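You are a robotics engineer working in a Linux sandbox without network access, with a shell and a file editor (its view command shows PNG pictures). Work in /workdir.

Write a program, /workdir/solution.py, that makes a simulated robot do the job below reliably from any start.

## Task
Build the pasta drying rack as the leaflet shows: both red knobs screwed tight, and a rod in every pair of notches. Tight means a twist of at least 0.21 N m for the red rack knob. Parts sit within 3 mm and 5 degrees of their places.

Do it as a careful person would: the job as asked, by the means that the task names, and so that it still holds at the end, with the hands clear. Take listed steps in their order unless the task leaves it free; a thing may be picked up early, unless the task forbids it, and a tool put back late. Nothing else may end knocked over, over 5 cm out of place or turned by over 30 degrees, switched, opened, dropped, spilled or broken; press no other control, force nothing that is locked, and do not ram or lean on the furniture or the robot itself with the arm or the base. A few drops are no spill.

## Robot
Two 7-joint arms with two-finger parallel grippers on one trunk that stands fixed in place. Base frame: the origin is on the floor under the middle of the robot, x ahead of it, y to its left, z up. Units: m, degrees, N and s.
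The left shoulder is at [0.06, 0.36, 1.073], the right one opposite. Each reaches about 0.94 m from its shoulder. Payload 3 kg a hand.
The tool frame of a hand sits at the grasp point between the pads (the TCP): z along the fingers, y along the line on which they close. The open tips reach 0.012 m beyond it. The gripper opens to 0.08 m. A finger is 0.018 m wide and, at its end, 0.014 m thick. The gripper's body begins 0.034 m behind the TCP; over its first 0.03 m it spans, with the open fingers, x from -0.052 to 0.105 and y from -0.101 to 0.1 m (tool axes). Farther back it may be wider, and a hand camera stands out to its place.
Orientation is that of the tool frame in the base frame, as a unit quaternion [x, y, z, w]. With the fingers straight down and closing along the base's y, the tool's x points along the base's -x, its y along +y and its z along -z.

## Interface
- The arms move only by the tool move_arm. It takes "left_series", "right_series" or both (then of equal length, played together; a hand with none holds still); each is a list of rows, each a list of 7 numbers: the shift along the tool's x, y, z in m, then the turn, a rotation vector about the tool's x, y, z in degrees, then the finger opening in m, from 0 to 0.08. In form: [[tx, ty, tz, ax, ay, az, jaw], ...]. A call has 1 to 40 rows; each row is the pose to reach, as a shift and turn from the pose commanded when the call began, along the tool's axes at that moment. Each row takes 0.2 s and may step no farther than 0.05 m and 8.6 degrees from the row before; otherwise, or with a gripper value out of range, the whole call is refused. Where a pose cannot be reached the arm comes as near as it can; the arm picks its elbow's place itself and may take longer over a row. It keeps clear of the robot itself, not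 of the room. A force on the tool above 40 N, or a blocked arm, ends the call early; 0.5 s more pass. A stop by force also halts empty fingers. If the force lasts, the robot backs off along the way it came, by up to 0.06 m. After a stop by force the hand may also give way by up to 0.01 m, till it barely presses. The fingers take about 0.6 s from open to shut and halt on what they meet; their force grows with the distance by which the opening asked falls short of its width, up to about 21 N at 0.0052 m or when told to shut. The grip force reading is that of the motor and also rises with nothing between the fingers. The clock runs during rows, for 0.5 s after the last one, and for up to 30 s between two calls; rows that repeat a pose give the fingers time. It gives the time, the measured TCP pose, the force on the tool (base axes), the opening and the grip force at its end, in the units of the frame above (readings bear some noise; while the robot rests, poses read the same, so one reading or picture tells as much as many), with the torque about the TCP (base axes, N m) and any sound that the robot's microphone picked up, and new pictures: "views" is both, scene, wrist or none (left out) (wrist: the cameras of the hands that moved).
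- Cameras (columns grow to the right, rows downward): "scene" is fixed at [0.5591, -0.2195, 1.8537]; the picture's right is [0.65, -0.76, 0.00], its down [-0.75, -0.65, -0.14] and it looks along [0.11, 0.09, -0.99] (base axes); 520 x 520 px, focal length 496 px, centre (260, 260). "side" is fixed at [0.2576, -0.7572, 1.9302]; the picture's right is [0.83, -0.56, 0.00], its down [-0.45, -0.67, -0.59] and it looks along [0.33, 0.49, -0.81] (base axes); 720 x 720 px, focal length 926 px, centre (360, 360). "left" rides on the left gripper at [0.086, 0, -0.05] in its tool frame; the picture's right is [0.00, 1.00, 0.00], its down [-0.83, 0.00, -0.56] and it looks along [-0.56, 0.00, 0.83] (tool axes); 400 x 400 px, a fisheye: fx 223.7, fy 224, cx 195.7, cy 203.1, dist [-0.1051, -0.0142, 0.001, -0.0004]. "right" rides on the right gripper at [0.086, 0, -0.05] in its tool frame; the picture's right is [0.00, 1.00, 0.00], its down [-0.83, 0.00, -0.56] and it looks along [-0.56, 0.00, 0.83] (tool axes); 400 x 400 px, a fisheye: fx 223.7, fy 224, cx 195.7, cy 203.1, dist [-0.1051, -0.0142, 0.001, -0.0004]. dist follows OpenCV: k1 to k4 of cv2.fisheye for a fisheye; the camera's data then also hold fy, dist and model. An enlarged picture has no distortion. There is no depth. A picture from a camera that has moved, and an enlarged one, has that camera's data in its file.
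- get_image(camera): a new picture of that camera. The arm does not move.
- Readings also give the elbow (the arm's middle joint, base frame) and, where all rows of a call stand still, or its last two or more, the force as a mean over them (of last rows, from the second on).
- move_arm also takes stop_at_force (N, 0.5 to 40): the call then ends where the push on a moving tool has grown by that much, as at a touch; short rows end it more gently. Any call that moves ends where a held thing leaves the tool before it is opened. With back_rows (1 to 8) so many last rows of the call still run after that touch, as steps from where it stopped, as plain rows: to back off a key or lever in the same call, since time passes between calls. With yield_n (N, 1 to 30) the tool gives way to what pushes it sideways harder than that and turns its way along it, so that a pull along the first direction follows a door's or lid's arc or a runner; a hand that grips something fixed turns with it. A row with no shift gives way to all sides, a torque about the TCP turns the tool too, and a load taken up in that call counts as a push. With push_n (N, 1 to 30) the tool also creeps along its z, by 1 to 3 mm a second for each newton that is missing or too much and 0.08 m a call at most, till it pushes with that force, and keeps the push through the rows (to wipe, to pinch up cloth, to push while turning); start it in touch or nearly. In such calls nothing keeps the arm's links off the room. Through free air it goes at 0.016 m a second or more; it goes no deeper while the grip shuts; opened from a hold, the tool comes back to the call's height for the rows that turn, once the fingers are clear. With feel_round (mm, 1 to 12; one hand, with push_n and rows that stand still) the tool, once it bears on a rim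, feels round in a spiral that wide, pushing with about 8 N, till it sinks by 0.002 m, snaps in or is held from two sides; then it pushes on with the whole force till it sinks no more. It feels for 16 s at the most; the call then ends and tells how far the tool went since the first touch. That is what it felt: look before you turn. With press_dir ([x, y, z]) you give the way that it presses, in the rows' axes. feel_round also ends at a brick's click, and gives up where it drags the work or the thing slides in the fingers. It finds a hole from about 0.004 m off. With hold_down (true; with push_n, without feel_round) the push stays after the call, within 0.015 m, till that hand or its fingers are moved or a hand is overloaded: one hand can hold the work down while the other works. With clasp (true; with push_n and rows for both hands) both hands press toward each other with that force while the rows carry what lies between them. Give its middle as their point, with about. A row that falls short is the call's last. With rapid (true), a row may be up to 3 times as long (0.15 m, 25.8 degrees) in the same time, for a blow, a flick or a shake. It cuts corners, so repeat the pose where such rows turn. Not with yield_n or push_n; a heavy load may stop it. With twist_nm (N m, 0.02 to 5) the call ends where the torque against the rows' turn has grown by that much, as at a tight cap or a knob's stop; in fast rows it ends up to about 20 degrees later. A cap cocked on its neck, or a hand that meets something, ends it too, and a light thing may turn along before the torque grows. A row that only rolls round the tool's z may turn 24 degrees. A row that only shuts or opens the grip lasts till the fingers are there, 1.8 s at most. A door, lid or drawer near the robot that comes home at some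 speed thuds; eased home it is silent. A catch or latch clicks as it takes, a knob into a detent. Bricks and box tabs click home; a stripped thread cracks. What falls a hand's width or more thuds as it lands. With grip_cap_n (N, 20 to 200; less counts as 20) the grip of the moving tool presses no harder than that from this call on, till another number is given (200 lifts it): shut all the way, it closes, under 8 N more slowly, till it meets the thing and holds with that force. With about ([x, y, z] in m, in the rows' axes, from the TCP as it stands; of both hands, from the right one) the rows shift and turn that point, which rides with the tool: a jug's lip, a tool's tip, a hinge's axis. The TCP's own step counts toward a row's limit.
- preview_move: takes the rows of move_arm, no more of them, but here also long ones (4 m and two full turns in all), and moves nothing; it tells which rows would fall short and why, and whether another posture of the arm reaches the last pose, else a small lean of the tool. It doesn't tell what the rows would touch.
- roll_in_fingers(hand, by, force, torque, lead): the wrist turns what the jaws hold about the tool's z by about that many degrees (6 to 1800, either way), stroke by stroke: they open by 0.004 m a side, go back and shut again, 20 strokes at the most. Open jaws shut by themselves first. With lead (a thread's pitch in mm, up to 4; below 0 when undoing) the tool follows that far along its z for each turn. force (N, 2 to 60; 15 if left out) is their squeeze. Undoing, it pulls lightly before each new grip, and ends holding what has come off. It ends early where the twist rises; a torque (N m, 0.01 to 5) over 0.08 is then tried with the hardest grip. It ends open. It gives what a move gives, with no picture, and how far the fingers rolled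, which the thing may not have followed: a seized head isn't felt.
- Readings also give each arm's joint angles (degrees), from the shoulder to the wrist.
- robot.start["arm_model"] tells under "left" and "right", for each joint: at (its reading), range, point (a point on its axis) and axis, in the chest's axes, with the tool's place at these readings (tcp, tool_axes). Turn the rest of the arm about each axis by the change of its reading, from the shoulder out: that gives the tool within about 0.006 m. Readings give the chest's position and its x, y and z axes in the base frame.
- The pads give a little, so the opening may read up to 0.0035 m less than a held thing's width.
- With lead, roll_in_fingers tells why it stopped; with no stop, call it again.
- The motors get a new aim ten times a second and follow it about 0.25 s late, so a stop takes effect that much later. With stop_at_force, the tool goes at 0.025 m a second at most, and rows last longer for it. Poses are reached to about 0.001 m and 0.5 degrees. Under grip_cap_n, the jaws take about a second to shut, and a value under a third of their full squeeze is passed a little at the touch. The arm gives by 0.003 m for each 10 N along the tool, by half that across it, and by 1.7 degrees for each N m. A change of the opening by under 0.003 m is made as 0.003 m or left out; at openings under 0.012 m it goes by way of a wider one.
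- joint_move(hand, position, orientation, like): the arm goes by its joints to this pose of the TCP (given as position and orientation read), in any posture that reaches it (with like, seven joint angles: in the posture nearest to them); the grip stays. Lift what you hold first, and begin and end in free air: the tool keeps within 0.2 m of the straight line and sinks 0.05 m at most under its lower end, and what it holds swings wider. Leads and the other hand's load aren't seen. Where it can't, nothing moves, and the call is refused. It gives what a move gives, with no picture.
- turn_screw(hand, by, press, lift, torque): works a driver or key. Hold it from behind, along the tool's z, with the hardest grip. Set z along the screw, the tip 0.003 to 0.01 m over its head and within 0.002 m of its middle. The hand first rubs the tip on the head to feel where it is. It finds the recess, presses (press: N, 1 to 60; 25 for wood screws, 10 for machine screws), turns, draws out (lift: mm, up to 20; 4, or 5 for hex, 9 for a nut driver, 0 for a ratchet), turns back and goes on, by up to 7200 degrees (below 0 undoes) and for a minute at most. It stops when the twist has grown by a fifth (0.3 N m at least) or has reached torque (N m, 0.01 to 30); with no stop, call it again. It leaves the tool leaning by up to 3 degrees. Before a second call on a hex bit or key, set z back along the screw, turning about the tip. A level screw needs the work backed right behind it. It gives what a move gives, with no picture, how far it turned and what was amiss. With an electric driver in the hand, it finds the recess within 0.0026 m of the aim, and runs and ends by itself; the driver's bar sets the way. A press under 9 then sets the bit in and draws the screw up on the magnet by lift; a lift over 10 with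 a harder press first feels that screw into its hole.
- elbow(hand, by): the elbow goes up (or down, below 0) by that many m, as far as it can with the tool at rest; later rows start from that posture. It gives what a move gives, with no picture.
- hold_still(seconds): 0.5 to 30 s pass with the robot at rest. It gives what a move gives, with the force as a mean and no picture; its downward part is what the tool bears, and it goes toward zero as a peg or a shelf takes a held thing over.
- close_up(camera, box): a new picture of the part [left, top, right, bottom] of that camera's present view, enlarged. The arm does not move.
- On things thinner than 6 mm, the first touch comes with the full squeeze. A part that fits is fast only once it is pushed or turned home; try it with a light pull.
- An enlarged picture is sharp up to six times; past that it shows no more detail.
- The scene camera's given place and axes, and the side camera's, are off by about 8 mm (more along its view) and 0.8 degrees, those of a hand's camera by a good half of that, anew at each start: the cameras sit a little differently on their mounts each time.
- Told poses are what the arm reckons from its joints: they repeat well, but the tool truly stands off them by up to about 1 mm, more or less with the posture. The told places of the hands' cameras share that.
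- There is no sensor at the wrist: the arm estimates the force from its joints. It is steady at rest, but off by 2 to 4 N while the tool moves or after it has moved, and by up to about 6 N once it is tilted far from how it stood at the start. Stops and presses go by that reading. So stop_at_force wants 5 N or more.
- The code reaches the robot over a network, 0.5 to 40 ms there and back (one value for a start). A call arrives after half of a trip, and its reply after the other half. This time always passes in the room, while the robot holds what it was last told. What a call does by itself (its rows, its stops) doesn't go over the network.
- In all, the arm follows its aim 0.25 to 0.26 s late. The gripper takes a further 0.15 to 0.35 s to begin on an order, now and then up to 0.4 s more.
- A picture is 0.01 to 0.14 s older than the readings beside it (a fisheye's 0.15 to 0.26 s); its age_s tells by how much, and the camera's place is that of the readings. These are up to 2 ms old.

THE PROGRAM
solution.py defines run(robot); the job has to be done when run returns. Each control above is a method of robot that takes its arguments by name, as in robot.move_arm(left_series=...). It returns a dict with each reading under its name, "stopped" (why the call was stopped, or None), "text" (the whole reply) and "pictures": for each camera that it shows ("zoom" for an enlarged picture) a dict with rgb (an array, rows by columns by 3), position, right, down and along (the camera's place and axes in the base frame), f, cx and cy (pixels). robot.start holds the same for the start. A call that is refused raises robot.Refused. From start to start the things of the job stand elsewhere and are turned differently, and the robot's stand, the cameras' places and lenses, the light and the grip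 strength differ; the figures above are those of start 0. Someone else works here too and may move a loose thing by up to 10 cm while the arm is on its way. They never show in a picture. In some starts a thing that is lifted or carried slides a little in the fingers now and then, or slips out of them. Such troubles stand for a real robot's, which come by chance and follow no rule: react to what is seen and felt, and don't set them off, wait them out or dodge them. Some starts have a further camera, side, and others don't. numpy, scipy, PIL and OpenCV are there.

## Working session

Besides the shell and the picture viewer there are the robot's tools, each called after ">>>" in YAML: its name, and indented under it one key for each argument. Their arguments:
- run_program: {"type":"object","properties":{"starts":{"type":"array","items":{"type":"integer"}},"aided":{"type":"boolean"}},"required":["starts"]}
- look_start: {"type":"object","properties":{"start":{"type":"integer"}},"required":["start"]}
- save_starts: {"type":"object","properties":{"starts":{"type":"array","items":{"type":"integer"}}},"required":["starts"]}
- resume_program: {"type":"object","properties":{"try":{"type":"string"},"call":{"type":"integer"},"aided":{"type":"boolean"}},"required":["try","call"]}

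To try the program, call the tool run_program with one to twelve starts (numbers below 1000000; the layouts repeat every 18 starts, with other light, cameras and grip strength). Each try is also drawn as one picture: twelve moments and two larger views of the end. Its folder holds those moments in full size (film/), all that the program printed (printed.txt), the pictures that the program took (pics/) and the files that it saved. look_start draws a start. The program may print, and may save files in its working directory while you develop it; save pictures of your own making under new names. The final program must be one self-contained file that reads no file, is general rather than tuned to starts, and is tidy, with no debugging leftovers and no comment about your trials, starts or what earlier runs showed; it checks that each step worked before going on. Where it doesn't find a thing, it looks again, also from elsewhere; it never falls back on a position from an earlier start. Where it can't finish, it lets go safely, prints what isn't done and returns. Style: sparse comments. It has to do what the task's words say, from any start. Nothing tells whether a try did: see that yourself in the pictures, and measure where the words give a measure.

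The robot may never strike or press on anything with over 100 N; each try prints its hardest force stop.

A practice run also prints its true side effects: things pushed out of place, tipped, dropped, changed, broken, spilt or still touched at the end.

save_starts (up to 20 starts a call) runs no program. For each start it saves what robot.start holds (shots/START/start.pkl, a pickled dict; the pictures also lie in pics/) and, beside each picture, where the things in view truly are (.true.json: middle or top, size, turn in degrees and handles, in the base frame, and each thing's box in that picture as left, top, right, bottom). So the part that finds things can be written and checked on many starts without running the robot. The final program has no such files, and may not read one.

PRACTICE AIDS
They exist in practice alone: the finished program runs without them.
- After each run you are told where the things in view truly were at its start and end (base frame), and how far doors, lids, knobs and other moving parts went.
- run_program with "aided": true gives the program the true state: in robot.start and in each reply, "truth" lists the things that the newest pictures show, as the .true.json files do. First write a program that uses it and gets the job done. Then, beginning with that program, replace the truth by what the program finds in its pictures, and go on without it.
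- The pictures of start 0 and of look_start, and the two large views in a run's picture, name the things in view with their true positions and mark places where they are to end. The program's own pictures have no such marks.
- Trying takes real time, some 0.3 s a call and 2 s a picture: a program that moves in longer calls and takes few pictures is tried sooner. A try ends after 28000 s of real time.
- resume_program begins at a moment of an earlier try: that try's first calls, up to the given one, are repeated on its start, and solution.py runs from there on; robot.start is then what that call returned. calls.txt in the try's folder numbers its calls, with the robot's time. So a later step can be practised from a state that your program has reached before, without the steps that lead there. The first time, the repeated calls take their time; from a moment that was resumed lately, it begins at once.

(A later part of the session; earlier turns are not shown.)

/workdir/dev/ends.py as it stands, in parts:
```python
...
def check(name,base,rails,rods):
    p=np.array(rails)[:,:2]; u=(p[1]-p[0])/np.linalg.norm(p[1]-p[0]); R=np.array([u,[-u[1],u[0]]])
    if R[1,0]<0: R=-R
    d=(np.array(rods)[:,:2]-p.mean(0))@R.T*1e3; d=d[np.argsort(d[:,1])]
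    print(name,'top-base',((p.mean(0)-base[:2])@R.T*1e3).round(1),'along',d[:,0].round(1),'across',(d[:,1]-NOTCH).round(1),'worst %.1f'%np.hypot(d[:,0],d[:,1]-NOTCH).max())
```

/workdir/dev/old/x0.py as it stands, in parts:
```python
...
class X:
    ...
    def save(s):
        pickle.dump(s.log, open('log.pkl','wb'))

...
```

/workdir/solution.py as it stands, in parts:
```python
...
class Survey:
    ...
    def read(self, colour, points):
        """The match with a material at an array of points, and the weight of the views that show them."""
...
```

```bash
cd /workdir && cmp solution.py tmp/final_v18.py && echo same && cat dev/ends.py && cat tmp/ends1.py | head -20 && ls -d */ && ls tries 2>/dev/null | tail -15
```

```text
same
"""Errors of the true end poses in the frame of the two rails: base(x,y,yaw), rails [(x,y,yaw)], rods [(x,y,yaw)]"""
import numpy as np
NOTCH=np.array([-108,-82,-56,-30,30,56,82,108.])
def check(name,base,rails,rods):
    p=np.array(rails)[:,:2]; u=(p[1]-p[0])/np.linalg.norm(p[1]-p[0]); R=np.array([u,[-u[1],u[0]]])
    if R[1,0]<0: R=-R
    d=(np.array(rods)[:,:2]-p.mean(0))@R.T*1e3; d=d[np.argsort(d[:,1])]
    print(name,'top-base',((p.mean(0)-base[:2])@R.T*1e3).round(1),'along',d[:,0].round(1),'across',(d[:,1]-NOTCH).round(1),'worst %.1f'%np.hypot(d[:,0],d[:,1]-NOTCH).max())
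exec(open('/workdir/dev/ends.py').read()); np.set_printoptions(linewidth=200,suppress=True)
check(130,(.684,.088,-77),[(.706,0,-77),(.664,.175,-78)],[(.789,.113,13),(.764,.107,13),(.739,.101,13),(.714,.095,13),(.655,.082,-166),(.63,.076,13),(.605,.069,-166),(.579,.065,14)])
check(131,(.726,.048,-99),[(.74,.137,-101),(.713,-.041,-100)],[(.832,.03,-9),(.807,.035,-9),(.781,.039,-9),(.756,.044,-9),(.697,.054,171),(.671,.058,-9),(.645,.063,-9),(.62,.067,-9)])
check(132,(.699,.09,-132),[(.639,.023,-132),(.759,.157,47)],[(.779,.017,138),(.759,.035,-42),(.74,.052,-42),(.722,.071,-42),(.677,.111,138),(.658,.128,-42),(.639,.146,-42),(.621,.164,-42)])
check(133,(.705,.079,-134),[(.643,.014,-133),(.767,.144,46)],[(.784,.006,137),(.764,.023,-43),(.746,.041,-43),(.726,.058,-44),(.683,.101,136),(.665,.118,136),(.646,.136,-44),(.627,.154,-44)])
check(134,(.728,.02,-120),[(.684,-.058,60),(.773,.098,-120)],[(.823,-.033,-30),(.8,-.02,-30),(.778,-.007,-30),(.755,.006,-30),(.702,.035,150),(.68,.048,-30),(.657,.061,-30),(.636,.075,-30)])
check(135,(.73,.014,60),[(.686,-.064,61),(.775,.092,62)],[(.825,-.039,-30),(.802,-.026,-30),(.78,-.013,-30),(.757,0,-30),(.705,.029,150),(.682,.042,-30),(.659,.054,-30),(.636,.066,-30)])
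check(117,(.739,.018,58),[(.69,-.058,57),(.787,.094,57)],[(.829,-.041,147),(.808,-.026,-33),(.786,-.013,-32),(.764,.002,-33),(.714,.035,148),(.692,.049,-33),(.67,.064,-32),(.648,.077,-32)])
check(118,(.675,-.011,83),[(.687,.078,82),(.663,-.101,-98)],[(.782,-.027,-8),(.756,-.023,-8),(.73,-.019,-8),(.705,-.015,-8),(.645,-.007,172),(.62,-.003,-8),(.594,.001,-8),(.568,.005,-8)])
check(119,(.705,.08,24),[(.623,.043,-156),(.787,.117,-156)],[(.662,.179,114),(.672,.156,114),(.682,.131,114),(.693,.107,114),(.716,.052,114),(.727,.028,114),(.737,.005,114),(.748,-.019,114)])
check(120,(.72,.039,-115),[(.682,-.043,63),(.759,.121,-116)],[(.818,-.008,155),(.794,.003,-25),(.771,.015,-25),(.747,.026,-25),(.693,.053,155),(.67,.064,155),(.647,.076,-25),(.624,.086,-25)])
check(122,(.699,-.035,-125),[(.647,-.109,-126),(.751,.039,56)],[(.787,-.097,145),(.766,-.082,-35),(.745,-.067,-35),(.724,-.052,-35),(.674,-.018,145),(.653,-.003,-35),(.632,.012,-35),(.611,.028,-35)])
check(124,(.684,.076,-68),[(.719,-.008,-68),(.651,.159,-68)],[(.785,.116,22),(.761,.106,22),(.737,.096,22),(.712,.087,22),(.656,.065,-158),(.633,.055,-158),(.608,.045,22),(.585,.035,22)])
__pycache__/
dev/
pics/
runs/
shots/
src/
start0/
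tmp/
```

```bash
cd /workdir && ls runs | tail -14; ls runs/$(ls runs | tail -1) | head -20; cat > tmp/ends2.py <<'E'
exec(open('/workdir/dev/ends.py').read()); np.set_printoptions(linewidth=200,suppress=True)
check(139,(.702,.059,34),[(.628,.008),(.777,.11)],[(.765,-.03),(.75,-.008),(.735,.013),(.72,.034),(.687,.085),(.672,.107),(.657,.128),(.644,.15)])
check(137,(.703,.078,26),[(.622,.039),(.784,.118)],[(.654,.175),(.667,.152),(.678,.129),(.69,.105),(.716,.051),(.727,.028),(.739,.005),(.75,-.019)])
check(141,(.713,.054,-145),[(.64,.002),(.787,.106)],[(.776,-.034),(.762,-.012),(.746,.009),(.731,.03),(.697,.079),(.681,.1),(.667,.121),(.65,.141)])
E
python3 tmp/ends2.py; grep -n "open(\|np.load\|pickle\|truth\|imwrite" solution.py | head; wc -l solution.py
```

```text
059_start132
059_start133
059_start134
059_start135
060_start136
060_start137
060_start138
060_start139
060_start140
060_start141
060_start142
060_start143
060_start144
060_start145
calls.txt
film
film.png
pics
printed.txt
solution.py
139 top-base [-0.4  0.3] along [-3.1 -1.4 -1.9 -1.9 -0.3 -0.8 -1.3 -1.3] across [-0.1 -0.6 -0.8 -0.2  0.5  0.3  0.1  0.7] worst 3.1
137 top-base [-0.2 -0.4] along [ 1.7  0.1  0.3  0.1  0.4  0.6 -0.1  0.5] across [-0.2  0.2 -0.3  0.5  0.4 -0.1 -0.2  0.2] worst 1.8
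141 top-base [-0.4  0.3] along [ 1.6 -0.7 -0.  -1.  -0.4 -0.5 -1.5 -0.2] across [ 0.3  0.4 -0.3  0.1 -0.3 -0.5 -0.1 -0.1] worst 1.6
2233 solution.py
```

```bash
cd /workdir && ls runs/060_start136/film; for s in 136 137 138 139 140 141 142 143 144 145; do echo "== $s"; cat runs/060_start$s/printed.txt | tail -8; done; tail -3 runs/060_start136/calls.txt | cut -c1-300
```

```text
00_0s.png
01_41s.png
02_92s.png
03_144s.png
04_208s.png
05_293s.png
06_371s.png
07_512s.png
08_703s.png
09_877s.png
10_1026s.png
11_1191s.png
== 136
the rack is built
== 137
setback: one rod was not found
setback: one rod was not found
the rack is built
== 138
the rack is built
== 139
setback: a rod missed its notches
the rack is built
== 140
setback: the rod is not where it was
the rack is built
== 141
setback: the knob has slipped
setback: stopped in row 1 (left hand): the held thing left the tool; the commanded pose is now the measured one
setback: the fingers met something beside the rod
setback: the fingers met something beside the rod
the rack is built
== 142
the rack is built
== 143
the rack is built
== 144
setback: stopped in row 4 (right hand): the held thing left the tool; the commanded pose is now the measured one
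the rack is built
== 145
setback: the knob has slipped
the rack is built
736 1184.8 s close_up
737 1189.7 s move_arm
738 1190.6 s move_arm
```

View /workdir/runs/060_start139/film.png

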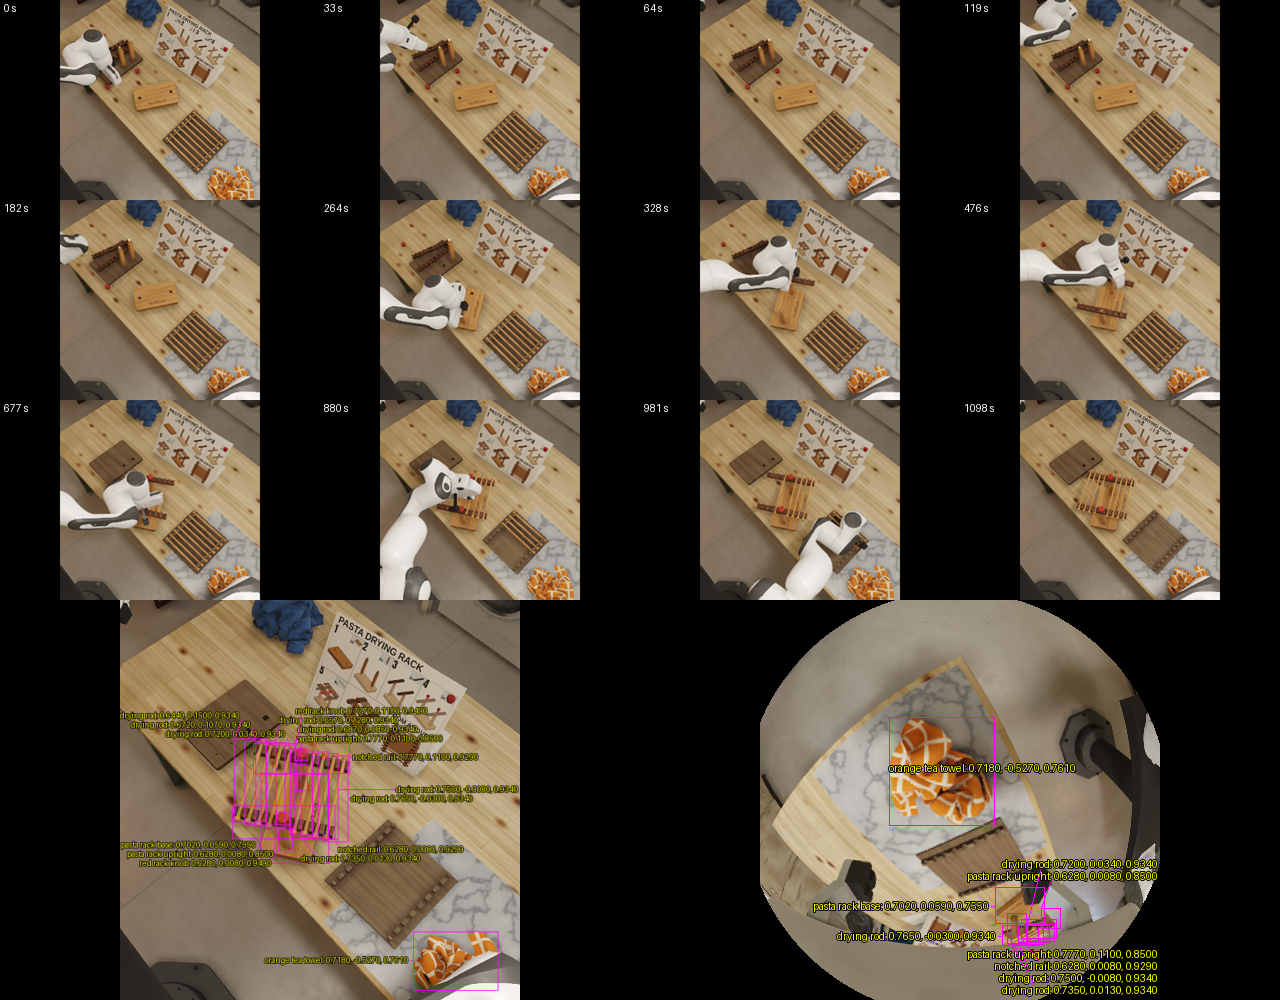

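```bash
cd /workdir && python3 - <<'E'
from PIL import Image
for s in (136,138,140,142,143,144,145):
    im=Image.open(f'runs/060_start{s}/film.png')
    c=im.crop((110,640,530,940)).resize((1680,1200),Image.LANCZOS)
    c.save(f'tmp/end{s}.png')
E
ls runs/060_start136/pics | tail -4; ls runs/060_start136/pics | grep -c true
```

```text
788_zoom.json
788_zoom.png
791_zoom.json
791_zoom.png
0
```

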